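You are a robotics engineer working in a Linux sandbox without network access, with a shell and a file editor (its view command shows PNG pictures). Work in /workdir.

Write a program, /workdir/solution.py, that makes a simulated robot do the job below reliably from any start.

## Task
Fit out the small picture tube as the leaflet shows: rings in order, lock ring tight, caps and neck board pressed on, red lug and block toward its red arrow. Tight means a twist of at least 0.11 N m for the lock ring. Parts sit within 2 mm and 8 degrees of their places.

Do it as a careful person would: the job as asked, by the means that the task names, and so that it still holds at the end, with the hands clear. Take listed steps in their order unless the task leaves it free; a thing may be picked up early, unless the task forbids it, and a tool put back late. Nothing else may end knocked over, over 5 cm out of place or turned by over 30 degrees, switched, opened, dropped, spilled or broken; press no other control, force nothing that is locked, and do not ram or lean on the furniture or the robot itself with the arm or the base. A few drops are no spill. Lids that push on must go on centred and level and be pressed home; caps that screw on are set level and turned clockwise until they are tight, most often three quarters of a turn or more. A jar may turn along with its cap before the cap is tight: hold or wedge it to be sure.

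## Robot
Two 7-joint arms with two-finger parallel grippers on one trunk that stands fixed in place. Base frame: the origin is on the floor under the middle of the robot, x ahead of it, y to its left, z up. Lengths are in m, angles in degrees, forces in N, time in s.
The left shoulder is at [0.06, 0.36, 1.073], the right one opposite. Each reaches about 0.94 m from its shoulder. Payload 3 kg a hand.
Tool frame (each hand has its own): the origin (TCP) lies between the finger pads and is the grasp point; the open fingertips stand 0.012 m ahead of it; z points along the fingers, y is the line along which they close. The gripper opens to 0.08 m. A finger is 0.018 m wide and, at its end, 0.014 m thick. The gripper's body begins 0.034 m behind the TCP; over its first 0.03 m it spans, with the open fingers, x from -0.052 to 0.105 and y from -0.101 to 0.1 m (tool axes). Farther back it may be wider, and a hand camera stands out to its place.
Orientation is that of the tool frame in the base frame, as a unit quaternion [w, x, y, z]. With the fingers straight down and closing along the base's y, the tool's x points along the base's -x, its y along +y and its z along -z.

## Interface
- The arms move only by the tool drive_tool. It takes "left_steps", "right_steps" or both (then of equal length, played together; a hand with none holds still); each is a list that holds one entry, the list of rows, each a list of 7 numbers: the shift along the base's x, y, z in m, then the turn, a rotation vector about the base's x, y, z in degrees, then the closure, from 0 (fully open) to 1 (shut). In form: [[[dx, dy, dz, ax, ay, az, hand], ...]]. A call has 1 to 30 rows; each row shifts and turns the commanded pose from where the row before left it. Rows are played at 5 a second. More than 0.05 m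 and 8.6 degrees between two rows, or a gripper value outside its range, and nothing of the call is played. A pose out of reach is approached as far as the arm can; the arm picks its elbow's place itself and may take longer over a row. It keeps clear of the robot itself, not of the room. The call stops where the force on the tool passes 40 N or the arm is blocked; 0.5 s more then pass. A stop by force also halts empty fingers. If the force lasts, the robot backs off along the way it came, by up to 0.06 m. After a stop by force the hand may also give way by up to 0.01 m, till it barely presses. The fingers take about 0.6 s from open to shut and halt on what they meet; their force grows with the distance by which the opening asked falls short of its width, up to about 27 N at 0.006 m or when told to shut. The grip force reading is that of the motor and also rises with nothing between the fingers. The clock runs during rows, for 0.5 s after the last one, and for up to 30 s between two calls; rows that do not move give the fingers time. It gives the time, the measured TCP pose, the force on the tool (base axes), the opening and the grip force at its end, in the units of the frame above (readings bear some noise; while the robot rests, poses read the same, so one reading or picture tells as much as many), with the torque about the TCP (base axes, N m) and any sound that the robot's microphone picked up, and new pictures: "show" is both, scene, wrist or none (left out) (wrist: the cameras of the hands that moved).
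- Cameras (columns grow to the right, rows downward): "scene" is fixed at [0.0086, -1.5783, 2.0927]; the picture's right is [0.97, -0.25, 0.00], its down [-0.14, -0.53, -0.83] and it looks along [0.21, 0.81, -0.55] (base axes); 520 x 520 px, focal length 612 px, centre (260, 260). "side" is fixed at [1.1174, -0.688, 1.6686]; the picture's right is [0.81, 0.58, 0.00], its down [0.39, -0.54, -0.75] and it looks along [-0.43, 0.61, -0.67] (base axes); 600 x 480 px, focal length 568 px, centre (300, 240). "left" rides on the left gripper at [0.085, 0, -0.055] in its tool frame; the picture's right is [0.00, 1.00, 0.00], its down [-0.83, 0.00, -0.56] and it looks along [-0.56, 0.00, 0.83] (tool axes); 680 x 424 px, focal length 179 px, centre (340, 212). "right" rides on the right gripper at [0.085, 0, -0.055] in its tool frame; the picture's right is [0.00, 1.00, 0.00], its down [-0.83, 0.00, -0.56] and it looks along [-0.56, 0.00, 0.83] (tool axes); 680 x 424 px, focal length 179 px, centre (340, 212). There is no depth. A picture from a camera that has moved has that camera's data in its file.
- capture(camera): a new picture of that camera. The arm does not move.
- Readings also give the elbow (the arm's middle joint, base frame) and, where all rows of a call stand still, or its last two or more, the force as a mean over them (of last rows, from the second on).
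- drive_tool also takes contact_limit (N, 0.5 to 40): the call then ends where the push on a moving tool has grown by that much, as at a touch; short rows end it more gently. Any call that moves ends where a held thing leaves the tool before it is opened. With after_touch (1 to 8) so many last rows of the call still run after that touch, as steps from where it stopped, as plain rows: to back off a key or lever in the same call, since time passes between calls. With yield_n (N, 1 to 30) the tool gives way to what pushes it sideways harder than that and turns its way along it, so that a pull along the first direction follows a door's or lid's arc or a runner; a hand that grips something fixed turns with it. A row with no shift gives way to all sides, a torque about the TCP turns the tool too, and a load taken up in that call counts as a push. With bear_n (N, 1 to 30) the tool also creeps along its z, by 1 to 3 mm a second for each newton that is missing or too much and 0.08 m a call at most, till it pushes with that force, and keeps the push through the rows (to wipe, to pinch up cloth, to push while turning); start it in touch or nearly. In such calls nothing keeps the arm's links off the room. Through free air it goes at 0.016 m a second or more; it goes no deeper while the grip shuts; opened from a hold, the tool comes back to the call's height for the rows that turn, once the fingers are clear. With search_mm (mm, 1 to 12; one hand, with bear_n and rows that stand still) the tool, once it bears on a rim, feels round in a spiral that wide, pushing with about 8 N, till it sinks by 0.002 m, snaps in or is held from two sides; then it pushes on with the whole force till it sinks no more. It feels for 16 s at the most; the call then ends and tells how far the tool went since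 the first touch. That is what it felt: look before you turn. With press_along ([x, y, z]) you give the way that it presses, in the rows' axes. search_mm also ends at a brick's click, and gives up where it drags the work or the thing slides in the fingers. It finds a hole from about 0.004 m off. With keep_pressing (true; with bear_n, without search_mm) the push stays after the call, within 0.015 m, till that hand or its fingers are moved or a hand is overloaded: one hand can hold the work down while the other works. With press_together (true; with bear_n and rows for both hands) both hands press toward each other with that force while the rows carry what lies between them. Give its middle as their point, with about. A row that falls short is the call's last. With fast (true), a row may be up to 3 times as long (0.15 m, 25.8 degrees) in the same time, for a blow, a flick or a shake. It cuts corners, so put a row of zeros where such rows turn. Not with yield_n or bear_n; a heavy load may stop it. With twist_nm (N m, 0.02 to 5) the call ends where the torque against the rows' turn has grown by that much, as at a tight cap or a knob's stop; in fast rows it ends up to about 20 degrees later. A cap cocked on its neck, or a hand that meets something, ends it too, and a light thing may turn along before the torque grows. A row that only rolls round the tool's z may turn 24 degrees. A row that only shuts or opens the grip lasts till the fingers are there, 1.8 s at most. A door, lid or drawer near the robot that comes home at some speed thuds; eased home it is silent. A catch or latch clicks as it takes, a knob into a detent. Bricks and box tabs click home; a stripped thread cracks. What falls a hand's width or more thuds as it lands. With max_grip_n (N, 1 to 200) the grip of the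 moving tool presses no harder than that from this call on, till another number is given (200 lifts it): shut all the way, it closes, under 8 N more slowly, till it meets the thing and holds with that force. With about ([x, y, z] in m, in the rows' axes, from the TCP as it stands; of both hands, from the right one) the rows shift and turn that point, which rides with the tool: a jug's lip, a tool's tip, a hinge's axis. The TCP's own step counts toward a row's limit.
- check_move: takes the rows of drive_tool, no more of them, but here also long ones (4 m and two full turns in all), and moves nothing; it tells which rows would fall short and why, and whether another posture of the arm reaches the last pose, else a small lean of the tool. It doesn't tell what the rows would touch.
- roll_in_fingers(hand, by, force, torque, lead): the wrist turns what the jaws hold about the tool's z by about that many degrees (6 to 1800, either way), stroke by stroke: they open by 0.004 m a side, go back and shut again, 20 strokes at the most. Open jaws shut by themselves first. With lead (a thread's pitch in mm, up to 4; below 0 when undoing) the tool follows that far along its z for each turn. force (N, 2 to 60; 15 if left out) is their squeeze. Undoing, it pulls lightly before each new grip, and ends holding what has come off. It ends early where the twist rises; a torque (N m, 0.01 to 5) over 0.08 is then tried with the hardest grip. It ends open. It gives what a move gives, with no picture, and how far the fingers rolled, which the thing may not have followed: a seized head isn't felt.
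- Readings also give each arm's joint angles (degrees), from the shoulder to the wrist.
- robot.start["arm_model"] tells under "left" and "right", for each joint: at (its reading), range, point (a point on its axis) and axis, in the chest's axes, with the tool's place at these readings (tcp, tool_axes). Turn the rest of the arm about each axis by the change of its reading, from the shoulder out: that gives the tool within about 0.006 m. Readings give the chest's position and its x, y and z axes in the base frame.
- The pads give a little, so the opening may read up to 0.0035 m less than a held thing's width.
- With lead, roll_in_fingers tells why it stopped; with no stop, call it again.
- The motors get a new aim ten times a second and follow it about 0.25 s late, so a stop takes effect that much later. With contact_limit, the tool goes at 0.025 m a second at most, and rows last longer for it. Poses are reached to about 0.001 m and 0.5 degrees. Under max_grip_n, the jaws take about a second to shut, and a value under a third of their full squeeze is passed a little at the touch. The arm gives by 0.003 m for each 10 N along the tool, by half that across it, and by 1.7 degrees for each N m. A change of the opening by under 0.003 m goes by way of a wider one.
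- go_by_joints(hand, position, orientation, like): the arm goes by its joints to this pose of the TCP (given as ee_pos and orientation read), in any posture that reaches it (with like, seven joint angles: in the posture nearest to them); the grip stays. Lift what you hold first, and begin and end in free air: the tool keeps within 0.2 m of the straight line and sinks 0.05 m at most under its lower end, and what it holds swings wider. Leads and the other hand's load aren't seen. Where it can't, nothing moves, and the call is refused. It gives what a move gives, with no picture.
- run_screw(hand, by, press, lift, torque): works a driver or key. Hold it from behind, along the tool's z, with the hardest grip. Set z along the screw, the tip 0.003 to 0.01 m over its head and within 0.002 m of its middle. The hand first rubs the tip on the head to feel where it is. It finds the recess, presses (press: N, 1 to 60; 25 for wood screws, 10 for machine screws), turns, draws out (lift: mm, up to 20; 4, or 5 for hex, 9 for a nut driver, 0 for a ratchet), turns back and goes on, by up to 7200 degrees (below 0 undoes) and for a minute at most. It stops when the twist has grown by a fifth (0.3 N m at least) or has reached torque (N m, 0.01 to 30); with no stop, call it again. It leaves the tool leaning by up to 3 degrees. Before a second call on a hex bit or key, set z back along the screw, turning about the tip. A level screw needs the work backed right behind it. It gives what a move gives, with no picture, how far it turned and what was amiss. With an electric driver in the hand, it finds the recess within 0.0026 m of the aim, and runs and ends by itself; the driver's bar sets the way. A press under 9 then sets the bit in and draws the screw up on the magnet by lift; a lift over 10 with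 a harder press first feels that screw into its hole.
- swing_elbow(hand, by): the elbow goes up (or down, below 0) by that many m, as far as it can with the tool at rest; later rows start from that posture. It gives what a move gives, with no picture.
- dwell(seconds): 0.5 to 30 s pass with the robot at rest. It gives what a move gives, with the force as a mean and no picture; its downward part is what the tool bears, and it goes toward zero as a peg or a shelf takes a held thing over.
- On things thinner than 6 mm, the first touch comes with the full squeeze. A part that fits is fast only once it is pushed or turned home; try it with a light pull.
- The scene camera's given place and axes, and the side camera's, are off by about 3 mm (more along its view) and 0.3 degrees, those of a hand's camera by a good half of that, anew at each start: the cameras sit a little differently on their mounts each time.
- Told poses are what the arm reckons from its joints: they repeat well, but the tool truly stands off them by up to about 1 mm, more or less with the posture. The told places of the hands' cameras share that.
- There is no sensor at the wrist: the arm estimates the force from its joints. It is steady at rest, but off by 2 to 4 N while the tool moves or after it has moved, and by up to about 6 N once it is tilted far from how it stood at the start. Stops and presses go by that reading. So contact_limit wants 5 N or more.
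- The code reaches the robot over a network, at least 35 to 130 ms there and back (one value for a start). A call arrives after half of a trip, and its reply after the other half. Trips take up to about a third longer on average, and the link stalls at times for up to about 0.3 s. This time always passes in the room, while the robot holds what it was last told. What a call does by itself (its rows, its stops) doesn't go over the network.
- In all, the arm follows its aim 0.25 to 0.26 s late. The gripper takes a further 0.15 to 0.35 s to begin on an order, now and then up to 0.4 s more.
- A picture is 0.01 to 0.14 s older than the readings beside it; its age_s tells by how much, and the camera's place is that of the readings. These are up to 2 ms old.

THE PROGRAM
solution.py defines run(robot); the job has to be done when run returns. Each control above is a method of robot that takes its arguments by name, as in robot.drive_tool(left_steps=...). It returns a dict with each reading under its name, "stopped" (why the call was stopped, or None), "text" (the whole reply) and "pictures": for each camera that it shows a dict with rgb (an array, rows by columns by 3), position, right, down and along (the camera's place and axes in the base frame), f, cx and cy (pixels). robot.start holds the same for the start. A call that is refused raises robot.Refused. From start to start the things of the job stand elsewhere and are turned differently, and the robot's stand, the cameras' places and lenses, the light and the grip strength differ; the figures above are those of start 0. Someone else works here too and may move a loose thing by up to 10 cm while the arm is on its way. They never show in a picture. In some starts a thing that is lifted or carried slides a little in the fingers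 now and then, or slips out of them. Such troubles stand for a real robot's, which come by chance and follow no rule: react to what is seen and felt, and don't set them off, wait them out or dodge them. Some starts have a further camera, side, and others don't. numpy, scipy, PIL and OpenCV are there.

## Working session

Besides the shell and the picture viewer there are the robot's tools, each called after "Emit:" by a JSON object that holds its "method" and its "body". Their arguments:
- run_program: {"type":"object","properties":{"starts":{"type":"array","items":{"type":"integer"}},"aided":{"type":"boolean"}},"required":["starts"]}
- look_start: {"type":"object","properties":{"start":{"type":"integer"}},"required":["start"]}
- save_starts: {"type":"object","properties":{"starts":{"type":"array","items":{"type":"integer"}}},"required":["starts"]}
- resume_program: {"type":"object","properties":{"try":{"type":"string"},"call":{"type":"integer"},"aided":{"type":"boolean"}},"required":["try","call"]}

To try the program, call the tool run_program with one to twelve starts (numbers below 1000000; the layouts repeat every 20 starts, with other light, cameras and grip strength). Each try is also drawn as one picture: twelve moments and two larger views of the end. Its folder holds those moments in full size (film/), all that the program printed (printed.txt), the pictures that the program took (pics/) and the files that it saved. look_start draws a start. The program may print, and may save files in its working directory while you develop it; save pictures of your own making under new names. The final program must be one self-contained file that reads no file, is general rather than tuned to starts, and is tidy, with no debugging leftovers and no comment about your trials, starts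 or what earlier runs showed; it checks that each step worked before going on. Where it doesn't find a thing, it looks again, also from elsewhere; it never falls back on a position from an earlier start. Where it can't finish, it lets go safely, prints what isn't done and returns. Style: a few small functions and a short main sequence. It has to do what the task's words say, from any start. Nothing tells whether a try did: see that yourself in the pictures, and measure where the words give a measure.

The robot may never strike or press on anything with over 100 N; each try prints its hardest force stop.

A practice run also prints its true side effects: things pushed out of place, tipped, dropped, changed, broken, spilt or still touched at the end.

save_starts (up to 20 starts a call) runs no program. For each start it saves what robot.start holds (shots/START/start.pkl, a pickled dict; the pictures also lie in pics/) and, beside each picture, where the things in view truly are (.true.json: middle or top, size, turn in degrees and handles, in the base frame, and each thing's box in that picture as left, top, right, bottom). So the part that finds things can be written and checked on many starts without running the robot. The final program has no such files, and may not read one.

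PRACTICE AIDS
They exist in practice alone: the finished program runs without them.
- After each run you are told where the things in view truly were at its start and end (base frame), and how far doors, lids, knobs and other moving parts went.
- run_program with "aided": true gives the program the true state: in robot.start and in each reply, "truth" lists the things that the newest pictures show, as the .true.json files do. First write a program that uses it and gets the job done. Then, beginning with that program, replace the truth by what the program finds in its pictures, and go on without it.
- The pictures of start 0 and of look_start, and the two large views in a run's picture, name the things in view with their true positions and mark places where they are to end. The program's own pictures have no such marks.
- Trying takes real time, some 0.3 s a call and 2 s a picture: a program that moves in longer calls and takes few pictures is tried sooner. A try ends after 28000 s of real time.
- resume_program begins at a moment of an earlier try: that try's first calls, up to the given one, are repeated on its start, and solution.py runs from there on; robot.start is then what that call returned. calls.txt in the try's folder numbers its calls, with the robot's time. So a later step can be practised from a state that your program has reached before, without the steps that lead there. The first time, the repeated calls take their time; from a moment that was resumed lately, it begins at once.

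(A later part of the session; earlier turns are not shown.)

```bash
cd /workdir; cat src/c_models.py src/d_hand.py
```

```text
def spot(x, y, z, radius=0.002):
    return circle(radius, z, 4, x, y)


RINGS = ("purple", "green", "blue", "grey", "black")
BAND = np.vstack([circle(0.0165, 0.003, 12), circle(0.0190, 0.003, 12)])
WIRE = frame(0.118, 0.094, 0.004, 4)
EYELETS = np.vstack([circle(0.0065, 0.007, 4, x, y) for x, y, _ in POSTS])
AROUND_TUBE = frame(0.155, 0.131, 0, 2)
ARROW = [("red", spot(0, -0.066, 0.086, 0.003), spot(0, -0.066, 0.086, 0.02))]
LUG = [("red", spot(0, -0.055, 0.010), lattice((-0.014, 0.014), [-0.055], [0.010]))]
LOOKS = {  # cues, height at rest, grid step, span of yaw, step of yaw, least score
    "tube": ([("dark", frame(0.098, 0.074, 0.062, 2), AROUND_TUBE), ("cool", frame(0.126, 0.102, 0.028, 3), AROUND_TUBE),
              ("white", circle(0.004, 0.262, 4), circle(0.025, 0.262, 6))], TABLE, 0.008, 90, 12, 0.55),
    "coil": ([("black", WIRE, frame(0.106, 0.082, 0.004, 2)), ("black", WIRE, frame(0.130, 0.106, 0.004, 2)),
              ("white", EYELETS, frame(0.106, 0.082, 0.004, 2))], BOARD, 0.005, 90, 4, 0.35),
    "yoke": ([("orange", circle(0.041, 0.010), circle(0.060, 0, 12)),
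              ("white", circle(0.012, 0.093, 8), circle(0.062, 0, 12))], BOARD, 0.005, 0, 1, 0.25),
    "board": ([("green", frame(0.024, 0.024, 0.016, 3, 1), frame(0.036, 0.036, 0.016, 3)),
               ("green", frame(0.024, 0.024, 0.016, 3, 1), lattice((-0.01, 0, 0.01), [0], [0.029])),
               ("red", spot(0, -0.021, 0.022), spot(0, 0.021, 0.016))], BOARD, 0.005, 180, 15, 0.32),
    "cap": ([("orange", circle(0.0035, 0.008, 8), circle(0.019, 0.008, 12))], TABLE, 0.004, 0, 1, 0.3),
    **{colour: ([(colour, BAND, circle(0.007, 0.003, 8)), (colour, BAND, circle(0.027, 0.003, 12))],
                RING_REST, 0.003, 0, 1, 0.45) for colour in RINGS},
}
GIRTH = {"tube": 0.11, "coil": 0, "yoke": 0.055, "board": 0.035, "cap": 0.016}


def spot_part(view, kind, near, radius, known):
    """The pose of a part within radius of near that is none of the known ones, or None."""
    cues, height, step, yaw_span, yaw_step, least = LOOKS[kind]
    match = colour_score([view], cues)
    taken = [(view.on_plane(part.pose[:3], height), GIRTH.get(part.kind, 0.02)) for part in known if kind != "coil"]

    def score(poses):
        free = [np.linalg.norm(poses[:, :3] - place, axis=1) > girth for place, girth in taken]
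        return match(poses) * np.all(free, axis=0)
    pose, best = search(score, np.array([*near[:2], height, 0, 0]),
                        (radius, radius, 0, yaw_span, 0), (step, step, 1, yaw_step, 1))
    debug_fit("spot", kind, pose, best)  #dbg
    return pose if best > least else None


def funnel(grown):
    """The outline of the tube's funnel, a superellipse."""
    ring = circle(1, 0, 40)
    size = (abs(ring[:, 0] / 0.1112) ** 4.32 + abs(ring[:, 1] / 0.0872) ** 4.32) ** (-1 / 4.32)
    return ring * (size + grown)[:, None] + (0, 0, 0.05)


NECK_RIM = [rim(0.00775, 0.262)]
EDGES = {
    "tube": [*NECK_RIM, (funnel(-0.0015), funnel(0.0015)), border(0.137, 0.113, 0.026)],
    "coil": [rim(radius, 0.0075, n=12, x=x, y=y) for x, y, _ in POSTS for radius in (0.004, 0.009)],
    "yoke": [rim(0.0462, 0.004), rim(0.0278, 0.048), rim(0.0105, 0.096)],
    "board": [border(0.028, 0.028, 0.016, 0.0008), border(0.015, 0.006, 0.029, 0.0008, n=3)],
    **{colour: [rim(0.021, 0.003), rim(0.0145, 0.003)] for colour in RINGS},
    "black": [rim(0.0207, 0.011), rim(0.0130, 0.004)],
}
TABS = np.array([(x, y, 0.003) for x in (-0.027, -0.024, 0.024, 0.027) for y in (-0.001, 0.001)])


def cap_score(views):
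    """How well a cap's outline matches at poses; at a pitch of 90 it lies, with its mouth along the yaw."""
    def score(poses):
        middle, axis, total = poses[:, None, :3] + (0, 0, 0.0083), turned(poses)[:, None, :, 2], 0
        for view in views:
            ray = poses[0, :3] - view.place
            outward = Rotation.align_vectors([ray], [(0, 0, 1)])[0].apply(circle(1, 0, 20))
            along = (axis * outward).sum(2, keepdims=True)
            across = outward - along * axis
            edge = middle + 0.0078 * (np.tanh(6 * along) * axis + across / np.linalg.norm(across, axis=2, keepdims=True))
            for reach in (0.0008, 0.002):
                inner, outer = (view.read(view.maps["orange"], edge + side * reach * outward) for side in (-1, 1))
                total = total + (np.sqrt(inner) - np.sqrt(outer)).mean(1)
        return total / len(views) / 2
    return score


def best_yaw(views, cues, pose, span=180, step=3):
    return search(colour_score(views, cues), pose, (0, 0, 0, span, 0), (1, 1, 1, step, 1))


def refine(views, kind, rough):
    """The exact pose of a part that the first view showed at about rough, and how well the last view bears it out."""
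    fits = []
    for height in (TABLE, BOARD, RING_REST)[:3 if kind in RINGS else 2]:
        start = np.array([*views[0].on_plane(rough[:3], height), *rough[3:]])
        if kind == "cap":
            fits += [search(cap_score(views), start * (1, 1, 1, 0, 0) + (0, 0, 0, 0, pitch),
                            (0.004, 0.004, 0, pitch, 0), (0.002, 0.002, 1, 15, 1)) for pitch in (0, 90)]
        else:
            fits.append(search(edge_score(views, EDGES[kind]), start,
                               (0.005, 0.005, 0, {"coil": 2, "board": 8}.get(kind, 0), 0), (0.001, 0.001, 1, 1, 1)))
    debug_fits(fits)  #dbg
    pose, _ = max(fits, key=lambda fit: fit[1])
    last = cap_score(views[-1:]) if kind == "cap" else edge_score(views[-1:], EDGES[kind])
    pose, score = search(last, pose, (0.001, 0.001, 0, 0, 0), (0.0005, 0.0005, 1, 1, 1))
    if kind == "yoke":
        pose, _ = best_yaw(views, LUG, pose)
    if kind in ("purple", "green", "blue"):
        pose, _ = best_yaw(views, [(kind, TABS, TABS[:, [1, 0, 2]])], pose, 90)
    debug_fit("fine", kind, pose, score)  #dbg
    return pose, score


# ---------------------------------------------------------------- the hands

DOWN = Rotation.from_euler("y", 180, degrees=True)
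CAMERA = (0.085, 0, -0.055)
HAND_BODY = np.vstack([  # balls: x, y, z, radius
    lattice((-0.012, 0.012), np.linspace(-0.09, 0.09, 9), (-0.045, -0.075), [0.011]),
    lattice([-0.042], (-0.008, 0.008), (-0.053, -0.08), [0.011]),
    lattice((0.075, 0.105), (-0.015, 0.015), (-0.053, -0.075), [0.012]),
    lattice([0], [0], np.linspace(-0.26, -0.11, 6), [0.05]),
    lattice([-0.045], (-0.045, 0.045), [-0.135], [0.03])])


def hand_balls(gap):
    """Balls that fill the hand, in the tool frame, with the fingers gap apart."""
    profile = ((0.003, 0.009), (0.011, 0.009), (0.003, -0.006), (0.015, -0.008), (0.024, -0.028))
    fingers = [(x, side * (gap / 2 + y), z, 0.003) for x in (-0.006, 0.006) for side in (-1, 1) for y, z in profile]
    return np.vstack([fingers, HAND_BODY])


def in_view(gap):
    """Corners of the two fingers and of the palm, which hide a part of the hand's pictures."""
    y = gap / 2
    finger = np.vstack([lattice((-0.009, 0.009), (y, y + 0.016), (-0.005, 0.012)),
                        lattice((-0.008, 0.012), (y + 0.006, y + 0.031), [-0.035])])
    return [finger, finger * (1, -1, 1), lattice((-0.02, 0.02), (-0.11, 0.11), (-0.0346, -0.06))]


def between(start, end, stride=0.04, turn=7.5):
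    """Poses from just after start to end, no further apart than one row may go."""
    change = end - start
    count = int(max(np.linalg.norm(change[:3]) / stride, np.linalg.norm(change[3:]) / turn)) + 1
    return np.linspace(start, end, count + 1)[1:]


class Hand:
    """One arm with its gripper and its camera."""

    def __init__(self, robot, name):
        self.robot, self.name, self.side = robot, name, 1 if name == "left" else -1
        self.shoulder = robot.start["chest position"] + np.array([0.06, 0.36 * self.side, 0])
        self.reply, self.closure = robot.start, 0.0
        self.aim = self.pose
        self.aim_rotation = self.rotation
        self.calibrate(robot.start["pictures"][name])

    def read(self, what):
        return np.array(self.reply[f"{self.name}_{what}"])

    @property
    def rotation(self):
        return Rotation.from_quat(np.roll(self.read("orientation"), -1))

    @property
    def pose(self):
        yaw, dip, _ = (self.rotation * DOWN).as_euler("ZYX", degrees=True)
        return self.unwound(np.array([*self.read("ee_pos"), yaw, -dip]))

    def calibrate(self, picture):
        """Finds how the camera sits on its mount from where it shows the rims of the finger pads."""
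        view = View(picture, 0)
        y = self.read("finger_gap") / 2 + 0.0091
        seam = np.vstack([lattice([0.009], [y], np.linspace(-0.0023, 0.0107, 8)),
                          lattice(np.linspace(-0.007, 0.007, 8), [y], [-0.0043])])
        pad, finger = (on_tool(np.vstack([side, side * (1, -1, 1)]), self.pose)
                       for side in (seam - (0, 0.0006, 0), seam + (0, 0.0006, 0)))
        grey = view.rgb.mean(2)
        shift, _ = search(lambda d: (view.read(grey, finger - d[:, None]) - view.read(grey, pad - d[:, None])).mean(1),
                          np.zeros(3), [0.006] * 3, [0.0008] * 3)
        self.camera_shift = self.rotation.inv().apply(shift)

    def look(self):
        picture = self.robot.capture(camera=self.name)["pictures"][self.name]  #rel
        picture = debug_capture(self)  #dbg
        own_parts = [on_tool(corners, self.pose) for corners in in_view(self.read("finger_gap"))]
        return View(picture, self.rotation.apply(self.camera_shift), own_parts)

    def wrist(self, poses):
        """Where the wrist is at poses, from the shoulder."""
        along = -turned(poses)[..., 2]
        flange = poses[..., :3] - 0.207 * along - self.shoulder
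        across = np.cross(along, np.cross(flange, along))
        return flange - 0.088 * across / np.linalg.norm(across, axis=-1, keepdims=True)

    def roll(self, poses):
        """How far the last joint is from the middle of its range at poses."""
        return wrap(poses[..., 3] - heading(poses[..., :3] - self.shoulder) + 47 * self.side)

    def unwound(self, pose):
        yaw = heading(pose[:3] - self.shoulder) - 47 * self.side + self.roll(pose)
        return np.array([*pose[:3], yaw, pose[4]])

    def strain(self, poses):
        """A cost of poses that passes 1 at the ends of the arm's range."""
        stretch = np.linalg.norm(self.wrist(poses), axis=-1)
        excess = [(stretch - 0.65) / 0.05, (0.38 - stretch) / 0.08, (abs(self.roll(poses)) - 115) / 30]
        return (np.maximum(excess, 0) ** 4).sum(0) + 0.1 * stretch

    def in_reach(self, poses):
        """The poses, drawn toward the shoulder as far as need be."""
        inward = (self.shoulder - poses[:, :3]) @ np.eye(3, 5) * (1, 1, 0, 0, 0)
        for _ in range(5):
            poses = poses + 1.3 * inward * np.maximum(np.linalg.norm(self.wrist(poses), axis=1) - 0.705, 0)[:, None]
        return poses

    def drive(self, poses, **options):
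        """Plays the poses as rows, and tells whether the hand was stopped."""
        for first in range(0, len(poses), 30):
            rows = []
            for pose in poses[first:first + 30]:
                rotation = Rotation.from_matrix(turned(pose)) * DOWN
                turn = (rotation * self.aim_rotation.inv()).as_rotvec(degrees=True)
                rows.append([float(v) for v in (*(pose - self.aim)[:3], *turn, self.closure)])
                self.aim, self.aim_rotation = pose, rotation
            self.reply = self.robot.drive_tool(**{self.name + "_steps": [rows]}, **options)
            debug_reply(self, options)  #dbg
            stopped, short = self.reply["stopped"], "out of reach" in self.reply["text"]
            if stopped or short or "bear_n" in options:
                self.aim, self.aim_rotation = self.pose, self.rotation
            if stopped and "left the tool" in stopped:
                raise Trouble("it slipped out of the fingers")
            if short:
                raise Trouble("a pose was out of reach")
            if stopped:
                return True
        return False

    def go(self, *poses):
        """Moves through the poses in free air."""
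        corners = [self.aim, *map(self.unwound, poses)]
        if self.drive(self.in_reach(np.vstack([between(*leg) for leg in zip(corners, corners[1:])]))):
            raise Trouble("the hand met something")

    def settle(self, pose):
        """Moves to the pose and takes out what is left of the error."""
        self.go(pose)
        goal = self.aim
        for _ in range(2):
            error = (goal - self.pose)[:3]
            if np.linalg.norm(error) > 0.0005:
                self.aim = moved(goal, -0.8 * error)
                self.drive([goal])

    def feel(self, pose, limit=6, stride=0.005):
        """Moves slowly to the pose, and tells whether it touched something first."""
        return self.drive(between(self.aim, self.unwound(pose), stride, 3), contact_limit=limit)

    def travel(self, pose, hanging=0.0):
        """Moves up, across above the tube's neck, and down; a load hangs that far below the tool."""
        def high(end):
            balls = hand_balls(0)
            drop = end[2] - (on_tool(balls[:, :3], end)[:, 2] - balls[:, 3]).min()
            return np.array([*end[:2], max(end[2], NECK_TOP + 0.025 + max(drop, hanging)), *end[3:]])
        self.go(high(self.aim), high(pose), pose)

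    def grip(self, gap):
        """Sets the fingers gap apart; 0 shuts them."""
        self.closure = 1 - gap / 0.08
        self.drive([self.aim] * 2)

    def press(self, force):
        """Feels for the hole under the held part, pushes the part down it, and tells whether it snapped in."""
        self.drive([self.aim] * 10, bear_n=force, search_mm=4, press_along=[0, 0, -1])
        return "snap" in self.reply["text"]

    def park(self):
        place = self.shoulder + (0.3, 0.15 * self.side, 0.18)
        if np.linalg.norm(self.aim[:3] - place) > 0.05:
            yaw = heading(place - self.shoulder) - 47 * self.side + np.clip(self.roll(self.aim), -120, 120)
            self.travel(np.array([*place, yaw, 0]))
```

```bash
cd /workdir; cat src/e_plan.py src/f_job.py
```

```text
# ---------------------------------------------------------------- planning

SOLIDS = {  # upright blocks: x, y, half length, half width, corner radius, height
    "tube": [(0, 0, 0.137, 0.113, 0, 0.030), (0, 0, 0.08, 0.056, 0.03, 0.068), (0, 0, 0.05, 0.03, 0.04, 0.088),
             (0, 0, 0, 0, 0.06, 0.110), (0, 0, 0, 0, 0.035, 0.135), (0, 0, 0, 0, 0.011, 0.262),
             *[(x, y, 0, 0, 0.008, 0.080) for x, y, _ in POSTS]],
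    "coil": [block for s in (-1, 1) for block in ((0.119 * s, 0, 0.006, 0.012, 0, 0.026),
                                                  (0.118 * s, 0, 0, 0.094, 0.004, 0.008),
                                                  (0, 0.094 * s, 0.118, 0, 0.004, 0.008))],
    "yoke": [(0, 0, 0, 0, 0.05, 0.025), (0, 0, 0, 0, 0.03, 0.058), (0, 0, 0, 0, 0.014, 0.095)],
    "board": [(0, 0, 0.028, 0.028, 0, 0.017), (0, 0, 0.015, 0.006, 0, 0.029)],
    "cap": [(0, 0, 0, 0, 0.009, 0.017)],
    "table": [(0, 0, 2, 2, 0, 0)],
    "leaflet": [(1 + 0.65 * z, 0, 1, 2, 0, z + 0.02) for z in np.arange(0, 0.25, 0.04)],
    "clutter": [(0, -1, 2, 1, 0, 0.2)],
}
RING_SOLID = [(0, 0, 0, 0, 0.021, 0.005)]


def crowding(centres, radii, things):
    """A cost of sets of balls that grows as they come near the things."""
    cost = 0
    for thing in things:
        local = np.float32((centres - thing.pose[:3]) @ turned(thing.pose * (1, 1, 1, 1, 0)))
        weight = 0.03 if thing.kind in ("leaflet", "clutter") else 1
        for x, y, half_x, half_y, corner, height in SOLIDS.get(thing.kind, RING_SOLID):
            beside = np.hypot(*(np.maximum(abs(local[..., axis] - middle) - half, 0)
                                for axis, middle, half in ((0, x, half_x), (1, y, half_y)))) - corner
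            distance = np.hypot(np.maximum(beside, 0), np.maximum(local[..., 2] - height, 0)) - radii
            cost = cost + weight * (np.maximum(1 - distance / 0.01, 0) ** 3).sum(-1)
    return cost


def arm_balls(hand, poses, gap):
    """Centres and radii of balls that fill the hand and the forearm at poses."""
    balls = hand_balls(gap)
    forearm = hand.shoulder + [(0, 0, 0), (0, 0, 0.02), (0, 0, 0.04)] + hand.wrist(poses)[:, None] * [[1], [0.85], [0.7]]
    return np.concatenate([on_tool(balls[:, :3], poses), forearm], 1), np.r_[balls[:, 3], [0.07] * 3]


def effort(hand, poses, things, gap):
    """A cost of coming down to poses: 1 or less is easy."""
    descent = [poses, *(hand.in_reach(moved(poses, up=up)) for up in (0.08, 0.16))]
    return hand.strain(poses) + np.max([crowding(*arm_balls(hand, stage, gap), things) for stage in descent], 0)


def hold_at(height, pitch, yaw=0, inset=(0, 0, 0), x=0):
    """The hold that has the part's point (x, 0, height) at inset in the tool frame."""
    pose = np.array([0, 0, 0, yaw, pitch], float)
    return moved(pose, np.array([x, 0, height]) - on_tool(inset, pose)[0])


ALL_ROUND, HALF_TURN = range(0, 360, 15), (0, 180)
PAST_TABS = [side + turn for side in HALF_TURN for turn in range(-45, 50, 15)]
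GRIPS = {  # holds with a cost each, turns of the part that change nothing, width between the fingers
    "coil": ([(0, hold_at(0.022, 10, x=-0.119)), (1, hold_at(0.022, 0, x=-0.119))], HALF_TURN, 0.024),
    "cap": ([(abs(pitch + 30) / 200, hold_at(0.018, pitch)) for pitch in (-42, -30, -15, 0, 15)], ALL_ROUND, 0.016),
    "yoke": ([(0, hold_at(0.080, -45, yaw)) for yaw in ALL_ROUND], [0], 0.028),
    "board": ([(abs(pitch) / 100, hold_at(0.032, pitch, yaw)) for yaw in (90, 270) for pitch in (-20, 0, 20)], [0], 0.030),
    **{colour: ([(0, hold_at(0.0015, -40, inset=(-0.002, 0, 0.008)))], PAST_TABS, 0.042) for colour in RINGS},
    "black": ([(0, hold_at(0.008, -45, inset=(-0.004, 0, 0.008)))], ALL_ROUND, 0.043),
}
FINGER_ROOM = 0.012


def plan(job, part, targets, grip=None):
    """The easiest way to carry a part to one of the target poses."""
    holds, turns, width = grip or GRIPS[part.kind]
    sources = np.array([moved(part.pose * (1, 1, 1, 1, 0), yaw=turn) for turn in turns])
    ways = []
    for hand, (cost, hold) in itertools.product(job.hands, holds):
        taking, putting = (effort(hand, combined(ends, hold), job.things(part), width + FINGER_ROOM)
                           for ends in (sources, targets))
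        ways.append(SimpleNamespace(cost=cost + taking.min() + putting.min(), part=part, hand=hand, hold=hold, width=width,
                                    turn=turns[taking.argmin()], target=targets[putting.argmin()]))
    return min(ways, key=lambda way: way.cost)


# ---------------------------------------------------------------- finding and carrying parts

class Job:
    """The hands, the part that is being carried and what is known of the things on the table."""

    def __init__(self, robot):
        self.robot, self.hands = robot, [Hand(robot, "left"), Hand(robot, "right")]
        self.tube, self.way, self.parts, self.surroundings = None, None, [], []

    def loose(self, kind):
        return [part for part in self.parts if part.kind == kind and not part.fitted]

    def things(self, without=None):
        return [thing for thing in self.parts + self.surroundings if thing is not without]

    def other(self, hand):
        return self.hands[hand is self.hands[0]]

    def on_tube(self, height, place=(0, 0, 0)):
        return np.array([*placed(place, self.tube.pose)[0, :2], height, self.tube.pose[3], 0])


def thing(kind, *pose):
    return SimpleNamespace(kind=kind, pose=np.array(pose, float), fitted=False)


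def with_camera_at(place, yaw, pitch):
    pose = np.array([0, 0, 0, yaw, pitch], float)
    return moved(pose, place - on_tool(CAMERA, pose)[0])


def overlook(job, place):
    """A view straight down on the place, from above everything."""
    hand = min(job.hands, key=lambda hand: np.linalg.norm(hand.shoulder[:2] - place[:2]))
    job.other(hand).park()
    hand.closure = 0
    hand.travel(with_camera_at((*place[:2], 1.32), heading(place[:2] - hand.shoulder[:2]) + 180 + 20 * hand.side, -34))
    return hand.look()


def find(job, parts, near, radius):
    """Gives the parts their rough poses, looking from several places if need be."""
    missing = list(parts)
    for attempt, shift in enumerate([(-0.04, 0), (-0.12, 0.1), (-0.12, -0.1), (0.06, 0), (-0.04, 0)]):
        view = overlook(job, near[:2] + shift)
        for part in list(missing):
            known = [other for other in job.parts if all(other is not lost for lost in missing)]
            pose = spot_part(view, part.kind, near, radius + 0.05 * attempt, known)
            if pose is not None:
                part.pose = pose
                missing = [lost for lost in missing if lost is not part]
        if not missing:
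            return
    raise Trouble("not found: " + ", ".join(part.kind for part in missing))


def measure_tube(job):
    """Takes the tube's exact pose from right above its neck; the red arrow tells its two sides apart."""
    for _ in range(3):
        view, rough = overlook(job, job.tube.pose), job.tube.pose
        pose, _ = search(colour_score([view], LOOKS["tube"][0]), rough, (0.024, 0.024, 0, 12, 0), (0.004, 0.004, 1, 4, 1))
        pose, score = search(edge_score([view], EDGES["tube"]), pose, (0.005, 0.005, 0, 6, 0), (0.001, 0.001, 1, 1, 1))
        job.tube.pose, arrow = max((best_yaw([view], ARROW, moved(pose, yaw=turn), 0) for turn in HALF_TURN),
                                   key=lambda fit: fit[1])
        debug_fit("tube", "tube", job.tube.pose, score); log("arrow", arrow)  #dbg
        if score < 0.2 or arrow < 0.1:
            find(job, [job.tube], rough, 0.15)
        elif np.linalg.norm((pose - rough)[:2]) < 0.012:
            return
    raise Trouble("the tube's pose is unclear")


def survey(job):
    """Finds the tube and all the parts; beyond them the hands keep away, for unknown things stand there."""
    job.parts = []
    for kinds, side in ((["tube"], 0), (RING_ORDER + ["black"] + ["cap"] * 4, -0.28), (["yoke", "coil", "board"], 0.3)):
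        parts = [thing(kind) for kind in kinds]
        job.parts += parts
        job.tube = job.parts[0]
        find(job, parts, job.tube.pose[:2] + (0, side) if side else np.array([0.68, 0.15]), 0.3)
        if not side:
            measure_tube(job)
    rings = np.array([part.pose for part in job.parts if part.kind in RINGS])
    right = min(rings[:, 1].min() - 0.19, *(cap.pose[1] - 0.035 for cap in job.loose("cap")))
    job.surroundings = [thing("table", 0, 0, TABLE - 0.005, 0, 0), thing("clutter", 0, right, TABLE, 0, 0),
                        thing("leaflet", rings[:, 0].max() + 0.1, 0, TABLE, 0, 0)]


def approach(job, hand, pose):
    """Takes the empty hand to the pose: straight if that is near and clear, else over the top."""
    crowd = crowding(*arm_balls(hand, between(hand.aim, hand.unwound(pose), 0.02, 5), 0.08), job.things())
    near = np.linalg.norm((pose - hand.aim)[:2]) < 0.2
    (hand.go if near and crowd.max() < max(crowd[0], crowd[-1]) + 0.1 else hand.travel)(pose)


def grasp_pose(way):
    return combined(moved(way.part.pose * (1, 1, 1, 1, 0), yaw=way.turn), way.hold)


def examine(job, way):
    """Looks at the part from above and from just over the grasp; tells whether it lies as the way assumes."""
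    hand, part, grasp, before = way.hand, way.part, grasp_pose(way), way.part.pose
    job.other(hand).park()
    hand.closure = 0
    height = part.pose[2] + {"coil": 0.3, "yoke": 0.25}.get(part.kind, 0.19)
    poses = np.array([with_camera_at(place, grasp[3] + turn, pitch) for place in circle(0.05, height, 6, *part.pose[:2])
                      for turn in range(-180, 180, 30) for pitch in (-18, -36)])
    cost = effort(hand, poses, job.things(), 0.08) + abs(hand.roll(poses) - hand.roll(grasp)) / 200
    approach(job, hand, poses[cost.argmin()])
    views = [hand.look()]
    rough = spot_part(views[0], part.kind, part.pose, 0.025, [other for other in job.parts if other is not part])
    if rough is not None:
        approach(job, hand, moved(grasp, up=0.04))
        views.append(hand.look())
        part.pose, score = refine(views, part.kind, rough if part.kind in ("coil", "board") else np.r_[rough[:3], before[3:]])
    if rough is None or score < (0.35 if part.kind == "cap" else 0.2):
        find(job, [part], part.pose, 0.13)
        return False
    period = 360 if part.kind in ("yoke", "board") else 180
    part.pose[3] = before[3] + wrap(part.pose[3] - before[3], period)
    return bool(np.all(abs(part.pose - before) < (0.015, 0.015, 0.009, 15, 1)))


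def take(job, choose):
    """Picks a part up, in the way that choose gives."""
    for _ in range(5):
        way = choose()
        log("way", way.part.kind, way.hand.name, "%.1f" % way.cost, grasp_pose(way), combined(way.target, way.hold))  #dbg
        if examine(job, way):
            break
    else:
        raise Trouble("the part doesn't stay where it was seen")
    hand, grasp = way.hand, grasp_pose(way)
    hand.closure = 1 - (way.width + FINGER_ROOM) / 0.08
    hand.settle(moved(grasp, up=0.028))
    if hand.feel(grasp):
        if hand.pose[2] > grasp[2] + 0.008:
            raise Trouble("the fingers came down on something")
        hand.go(moved(hand.pose, up=0.002))
    hand.grip(0)
    job.way = way
    log("took", hand.pose - hand.unwound(grasp), hand.read("finger_gap"))  #dbg
    check_grip(way)
    hand.drive(between(hand.aim, moved(hand.aim, up=0.025), 0.01))
    return way


def check_grip(way):
    if not -0.006 < way.hand.read("finger_gap") - way.width < 0.003:
        raise Trouble("the part isn't in the fingers as it should be")


def carry(way, target):
    """Takes the held part over the top to the target pose."""
    way.hand.travel(combined(target, way.hold), way.hold[2] + 0.012)
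    check_grip(way)


def release(job, fitted=True):
    """Opens the fingers round the carried part, which stays at its target."""
    way, job.way = job.way, None
    way.hand.grip(way.width + FINGER_ROOM)
    way.part.pose, way.part.fitted = way.target, fitted


def let_go(job):
    """Sets a part that is still in the fingers back where it came from, and frees both hands."""
    way = job.way
    if way and way.hand.read("finger_gap") > 0.005:
        way.target = moved(way.part.pose * (1, 1, 1, 1, 0), yaw=way.turn)
        if abs(way.hand.aim - way.hand.unwound(grasp_pose(way))).max() > 0.03:
            way.hand.travel(moved(grasp_pose(way), up=0.025), way.hold[2] + 0.012)
            way.hand.feel(grasp_pose(way))
        release(job, fitted=False)
    job.way = None
    for hand in job.hands:
        hand.grip(min(hand.read("finger_gap") + FINGER_ROOM, 0.08))
        hand.park()
```

```bash
cd /workdir; cat src/g_steps.py dev/debug.py dev/m2.py tmp/lg.sh tmp/off.py
```

```text
# ---------------------------------------------------------------- the steps

def sight_neck(job, view):
    """Corrects the tube's place by where the view shows the top of its neck."""
    cues = LOOKS["tube"][0][2:]
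    pose, _ = search(colour_score([view], cues), job.tube.pose, (0.008, 0.008, 0, 0, 0), (0.002, 0.002, 1, 1, 1))
    pose, score = search(edge_score([view], NECK_RIM), pose, (0.005, 0.005, 0, 0, 0), (0.001, 0.001, 1, 1, 1))
    log("neck", (pose - job.tube.pose)[:2], "%.2f" % score)  #dbg
    if score < 0.2:
        raise Trouble("the neck isn't where it was")
    job.tube.pose = pose


def beside(way, target, distance):
    """The target pose, shifted away from the hand's camera, so that the camera sees past the held part."""
    away = turned(combined(target, way.hold) * (1, 1, 1, 1, 0))[:, 0]
    return moved(target, distance * away)


def sight_coil(way):
    """Corrects the hold by how the coil hangs in the fingers."""
    tool = way.hand.pose
    handle = moved(tool * (1, 1, 1, 1, 0), (0, 0, 0))
    edges = [(inner - way.hold[:3], outer - way.hold[:3]) for inner, outer in EDGES["coil"]]
    score = edge_score([way.hand.look()], edges)
    handle, best = search(score, handle, (0.004, 0.004, 0.004, 1, 10), (0.001, 0.001, 0.001, 1, 0.5))
    coil = np.r_[placed(-way.hold[:3], handle)[0], handle[3:]]
    log("coil in hand", handle - tool, "%.2f" % best)  #dbg
    if best < 0.15:
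        raise Trouble("the coil hangs askew")
    way.hold = seen_from(coil, tool)


def fit_coil(job):
    coil = job.loose("coil")[0]
    way = take(job, lambda: plan(job, coil, all_round(job.on_tube(COIL_SEAT), 180)))
    hand = way.hand
    carry(way, moved(way.target, up=0.05))
    sight_coil(way)
    seat = combined(way.target, way.hold)
    hand.settle(moved(seat, up=0.026))
    hand.look()  #dbg
    hand.feel(moved(seat, up=-0.001), 5)
    log("coil down", hand.pose - hand.unwound(seat), hand.read("ft_force"))  #dbg
    if hand.pose[2] > seat[2] + 0.004:
        hand.look()  #dbg
        hand.press(8)
        log("coil search", hand.pose - hand.unwound(seat), hand.read("ft_force"))  #dbg
    if hand.pose[2] > seat[2] + 0.004:
        raise Trouble("the coil doesn't go over the pins")
    release(job)
    view = overlook(job, job.tube.pose)
    pose, score = search(edge_score([view], EDGES["coil"]), coil.pose, (0.004, 0.004, 0.01, 1, 4), (0.002, 0.002, 0.002, 1, 1))
    log("coil seated", pose - coil.pose, score)  #dbg


def sight_pin(view, target):
    """The target pose, moved onto the pin that the view shows in the coil's eyelet."""
    pose, score = search(edge_score([view], [rim(0.009, -0.0005), rim(0.003, PIN_TOP - CAP_SEAT, n=12)]),
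                         target, (0.005, 0.005, 0, 0, 0), (0.001, 0.001, 1, 1, 1))
    log("pin", (pose - target)[:2], "%.2f" % score)  #dbg
    if score < 0.12:
        raise Trouble("the post isn't where it was")
    return pose


def next_cap(job):
    """The easiest move out of the best pairing of the loose caps with the free posts."""
    posts = [job.on_tube(CAP_SEAT, post) for post in POSTS]
    posts = [post for post in posts if all(np.linalg.norm((post - part.pose)[:3]) > 0.03 for part in job.parts)]
    ways = [[plan(job, cap, all_round(post)) for post in posts] for cap in job.loose("cap")]
    pairings = [[row[k] for row, k in zip(ways, order)] for order in itertools.permutations(range(len(posts)))]
    return min(min(pairings, key=lambda pairs: sum(way.cost for way in pairs)), key=lambda way: way.cost)


def fit_cap(job):
    way = take(job, lambda: next_cap(job))
    hand = way.hand
    carry(way, beside(way, moved(way.target, up=0.035), 0.02))
    way.target = sight_pin(hand.look(), way.target)
    seat = combined(way.target, way.hold)
    hand.settle(moved(seat, up=0.018))
    hand.feel(seat, 5)
    log("cap down", hand.pose - hand.unwound(seat), hand.read("ft_force"))  #dbg
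    snapped = "snap" in hand.reply["text"] or hand.press(24)
    log("cap pressed", snapped, hand.pose - hand.unwound(seat), hand.read("ft_force"))  #dbg
    if not snapped:
        raise Trouble("the cap didn't snap on")
    release(job)


def fit_yoke(job):
    yoke = job.loose("yoke")[0]
    way = take(job, lambda: plan(job, yoke, job.on_tube(YOKE_SEAT)[None]))
    hand = way.hand
    carry(way, job.on_tube(NECK_TOP + 0.015))
    seat = combined(way.target, way.hold)
    hand.settle(hand.aim)
    hand.feel(moved(seat, up=-0.001), 7, 0.01)
    log("yoke down", hand.pose - hand.unwound(seat), hand.read("ft_force"))  #dbg
    if hand.pose[2] > seat[2] + 0.005:
        raise Trouble("the yoke doesn't go down the neck")
    release(job)


def thread_on(job, colour):
    """Picks a ring up and lowers it round the neck till it is just over the yoke's sleeve."""
    way = take(job, lambda: min((plan(job, ring, all_round(job.on_tube(SLEEVE_TOP + 0.01))) for ring in job.loose(colour)),
                                key=lambda way: way.cost))
    hand, over = way.hand, np.r_[way.target[:2], NECK_TOP + 0.012, way.target[3:]]
    carry(way, over)
    view = hand.look()
    ring, score = search(edge_score([view], EDGES[colour]), over, (0.007, 0.007, 0, 0, 0), (0.001, 0.001, 1, 1, 1))
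    log("ring in hand", (seen_from(ring, hand.unwound(hand.pose)) - way.hold)[:3], "%.2f" % score)  #dbg
    way.hold[:2] = seen_from(ring, hand.pose)[:2]
    sight_neck(job, view)
    way.target[:2] = job.tube.pose[:2]
    hand.settle(combined(np.r_[way.target[:2], over[2:]], way.hold))
    hand.feel(combined(way.target, way.hold), 6, 0.01)
    return way


def fit_ring(job, colour):
    count = sum(part.fitted and part.kind in RINGS for part in job.parts)
    way = thread_on(job, colour)
    hand = way.hand
    way.target[2] = max(1.1045, COLLAR_TOP + count * RING_THICKNESS + 0.008)
    low = combined(way.target, way.hold)
    hand.feel(low, 7, 0.004)
    log("ring down", hand.pose - hand.unwound(low), hand.read("ft_force"))  #dbg
    if hand.pose[2] > low[2] + 0.004:
        hand.look()  #dbg
        hand.press(8)
        log("ring search", hand.pose - hand.unwound(low), hand.read("ft_force"))  #dbg
    if hand.pose[2] > low[2] + 0.004:
        raise Trouble("the ring doesn't go onto the sleeve")
    way.target[2] = COLLAR_TOP + count * RING_THICKNESS
    release(job)


def fit_board(job):
    board = job.loose("board")[0]
    way = take(job, lambda: plan(job, board, job.on_tube(NECK_TOP)[None]))
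    hand = way.hand
    carry(way, beside(way, job.on_tube(NECK_TOP + 0.02), 0.045))
    view = hand.look()
    nominal = beside(way, job.on_tube(NECK_TOP + 0.02), 0.045)
    seen, score = search(edge_score([view], EDGES["board"]), nominal, (0.004, 0.004, 0.004, 4, 0), (0.001, 0.001, 0.001, 1, 1))
    log("board in hand", seen - nominal, "%.2f" % score)  #dbg
    sight_neck(job, view)
    way.target = job.on_tube(NECK_TOP - 0.012)
    seat = combined(way.target, way.hold)
    hand.settle(moved(seat, up=0.02))
    hand.look()  #dbg
    hand.feel(seat, 5)
    log("board down", hand.pose - hand.unwound(seat), hand.read("ft_force"))  #dbg
    snapped = "snap" in hand.reply["text"] or hand.press(25)
    log("board pressed", snapped, hand.pose - hand.unwound(seat), hand.read("ft_force"))  #dbg
    hand.look()  #dbg
    release(job)


import pickle, time, os
np.set_printoptions(precision=4, suppress=True, linewidth=200)
DBG = SimpleNamespace(truth=[], looks=[], tag="", t0=time.time(), clock=0, calls=0, fits=[])
SKIP = ('clock', 'left_', 'right_', 'chest', 'left joints', 'right joints')
LOG = open("log.txt", "w")
def log(*a):
    print("[%d %.0f]" % (DBG.calls, DBG.clock), *a, file=LOG, flush=True)
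def debug_reply(hand, options):
    DBG.clock = hand.reply["clock"]; DBG.calls += 1
    ex = [x[:200] for x in hand.reply["text"].split("\n") if not x.startswith(SKIP)]
    if ex: log("  >>", hand.name[0], ex, hand.pose, hand.read("ft_force"))
def debug_capture(hand):
    r = hand.robot.capture(camera=hand.name); DBG.calls += 1
    DBG.truth = r.get("truth") or []
    pic = r["pictures"][hand.name]
    DBG.looks.append(dict(call=DBG.calls, hand=hand.name, tag=DBG.tag, pose=hand.pose, gap=hand.read("finger_gap"), shift=hand.rotation.apply(hand.camera_shift), truth=DBG.truth))
    pickle.dump(DBG.looks, open("looks.pkl", "wb"))
    return pic
NAMES = {"tube": "tube", "coil": "coil", "yoke": "yoke", "board": "neck", "cap": "cap", "grey": "spacer", "black": "lock", "purple": "magnet", "green": "magnet", "blue": "magnet"}
def debug_fit(how, kind, pose, score):
    ts = [t for t in DBG.truth if NAMES[kind] in t["name"]]
    e = ""
    if ts:
        t = min(ts, key=lambda t: np.linalg.norm(pose[:2] - t["centre"][:2]))
        e = "err %s yaw %.1f | true z %.3f tilt %s" % (((pose[:2] - t["centre"][:2]) * 1000).round(1), wrap(pose[3] - t["yaw"], 180), t["centre"][2], t["tilt"])
    log(how, kind, pose, "%.2f" % score, e)
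def debug_fits(fits):
    log("   fits", ["%.3f/%d:%.2f" % (p[2], p[4], s) for p, s in fits])
def dev_steps(job, steps, tries=2):
    import traceback
    for name, step in steps:
        DBG.tag = name
        for attempt in range(tries):
            try:
                log("=====", name); step(job); break
            except Trouble as trouble:
                log("TROUBLE", name, trouble); print("trouble", name, trouble)
                try: let_go(job)
                except Trouble as t2: log("TROUBLE in let_go", t2); job.way = None
        else:
            print("gave up", name)
    for hand in job.hands: hand.park()
    print('time', DBG.clock, round(time.time() - DBG.t0))

def run(robot):
    job=Job(robot)
    dev_steps(job,[("survey",survey),("coil",fit_coil),("cap",fit_cap),("cap",fit_cap),("yoke",fit_yoke),("purple",lambda j:fit_ring(j,"purple")),("grey",lambda j:fit_ring(j,"grey")),("board",fit_board)])
#!/bin/bash
# lg.sh RUN START [grep -v pattern]
grep -v -E "${3:-spot|fits}" /workdir/runs/$(printf %03d $1)_start$2/log.txt | sed -E 's/ +/ /g; s/\[ /[/g; s/ \]/]/g; s/ \| true z//; s/(-?)0\.0+e\+00/0/g' | cut -c1-${W:-170}
import sys,pickle,glob,time,json; sys.path.insert(0,'/workdir/tmp')
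from PIL import Image, ImageDraw
exec(''.join(l for f in sorted(glob.glob('/workdir/src/*.py')) for l in open(f) if '#dbg' not in l))
from tools import load,row,top,proj
np.set_printoptions(precision=4,suppress=True,linewidth=200)
NAMES = {"tube": "tube", "coil": "coil", "yoke": "yoke", "board": "neck", "cap": "cap", "grey": "spacer", "black": "lock", "purple": "magnet", "green": "magnet", "blue": "magnet"}
def looks(run):
    L=pickle.load(open(run+'/looks.pkl','rb'))
    fs=sorted([f for f in glob.glob(run+'/pics/*t.png') if not f.split('/')[-1].startswith('000')],key=lambda f:int(f.split('/')[-1].split('_')[0]))
    fs=fs[len(fs)-len(L):]
    for l,f in zip(L,fs): l['file']=f
    return L
def mkview(l):
    return View(load(l['file']),l['shift'],[on_tool(c,l['pose']) for c in in_view(l['gap'])])
def draw(l,sets=(),crop=None,scale=1):
    c=load(l['file']); c['position']=c['position']+l['shift']
    im=Image.fromarray(c['rgb'])
    if crop is None: crop=(0,0,680,424)
    elif len(crop)==2:
        u,v=proj(c,np.array(crop[0])); r=crop[1]; crop=(int(u-r),int(v-r),int(u+r),int(v+r))
    im=im.crop(crop); im=im.resize((int(im.width*scale),int(im.height*scale)),Image.BICUBIC); d=ImageDraw.Draw(im)
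    for P,col in zip(sets,['cyan','yellow','magenta','lime']*9):
        for u,v in (proj(c,P)-crop[:2])*scale: d.ellipse([u-1,v-1,u+1,v+1],fill=col)
    d.text((2,2),l['file'].split('/')[-3][4:]+' '+l['file'].split('/')[-1][:5]+' '+l['tag'],fill='yellow')
    return im
```

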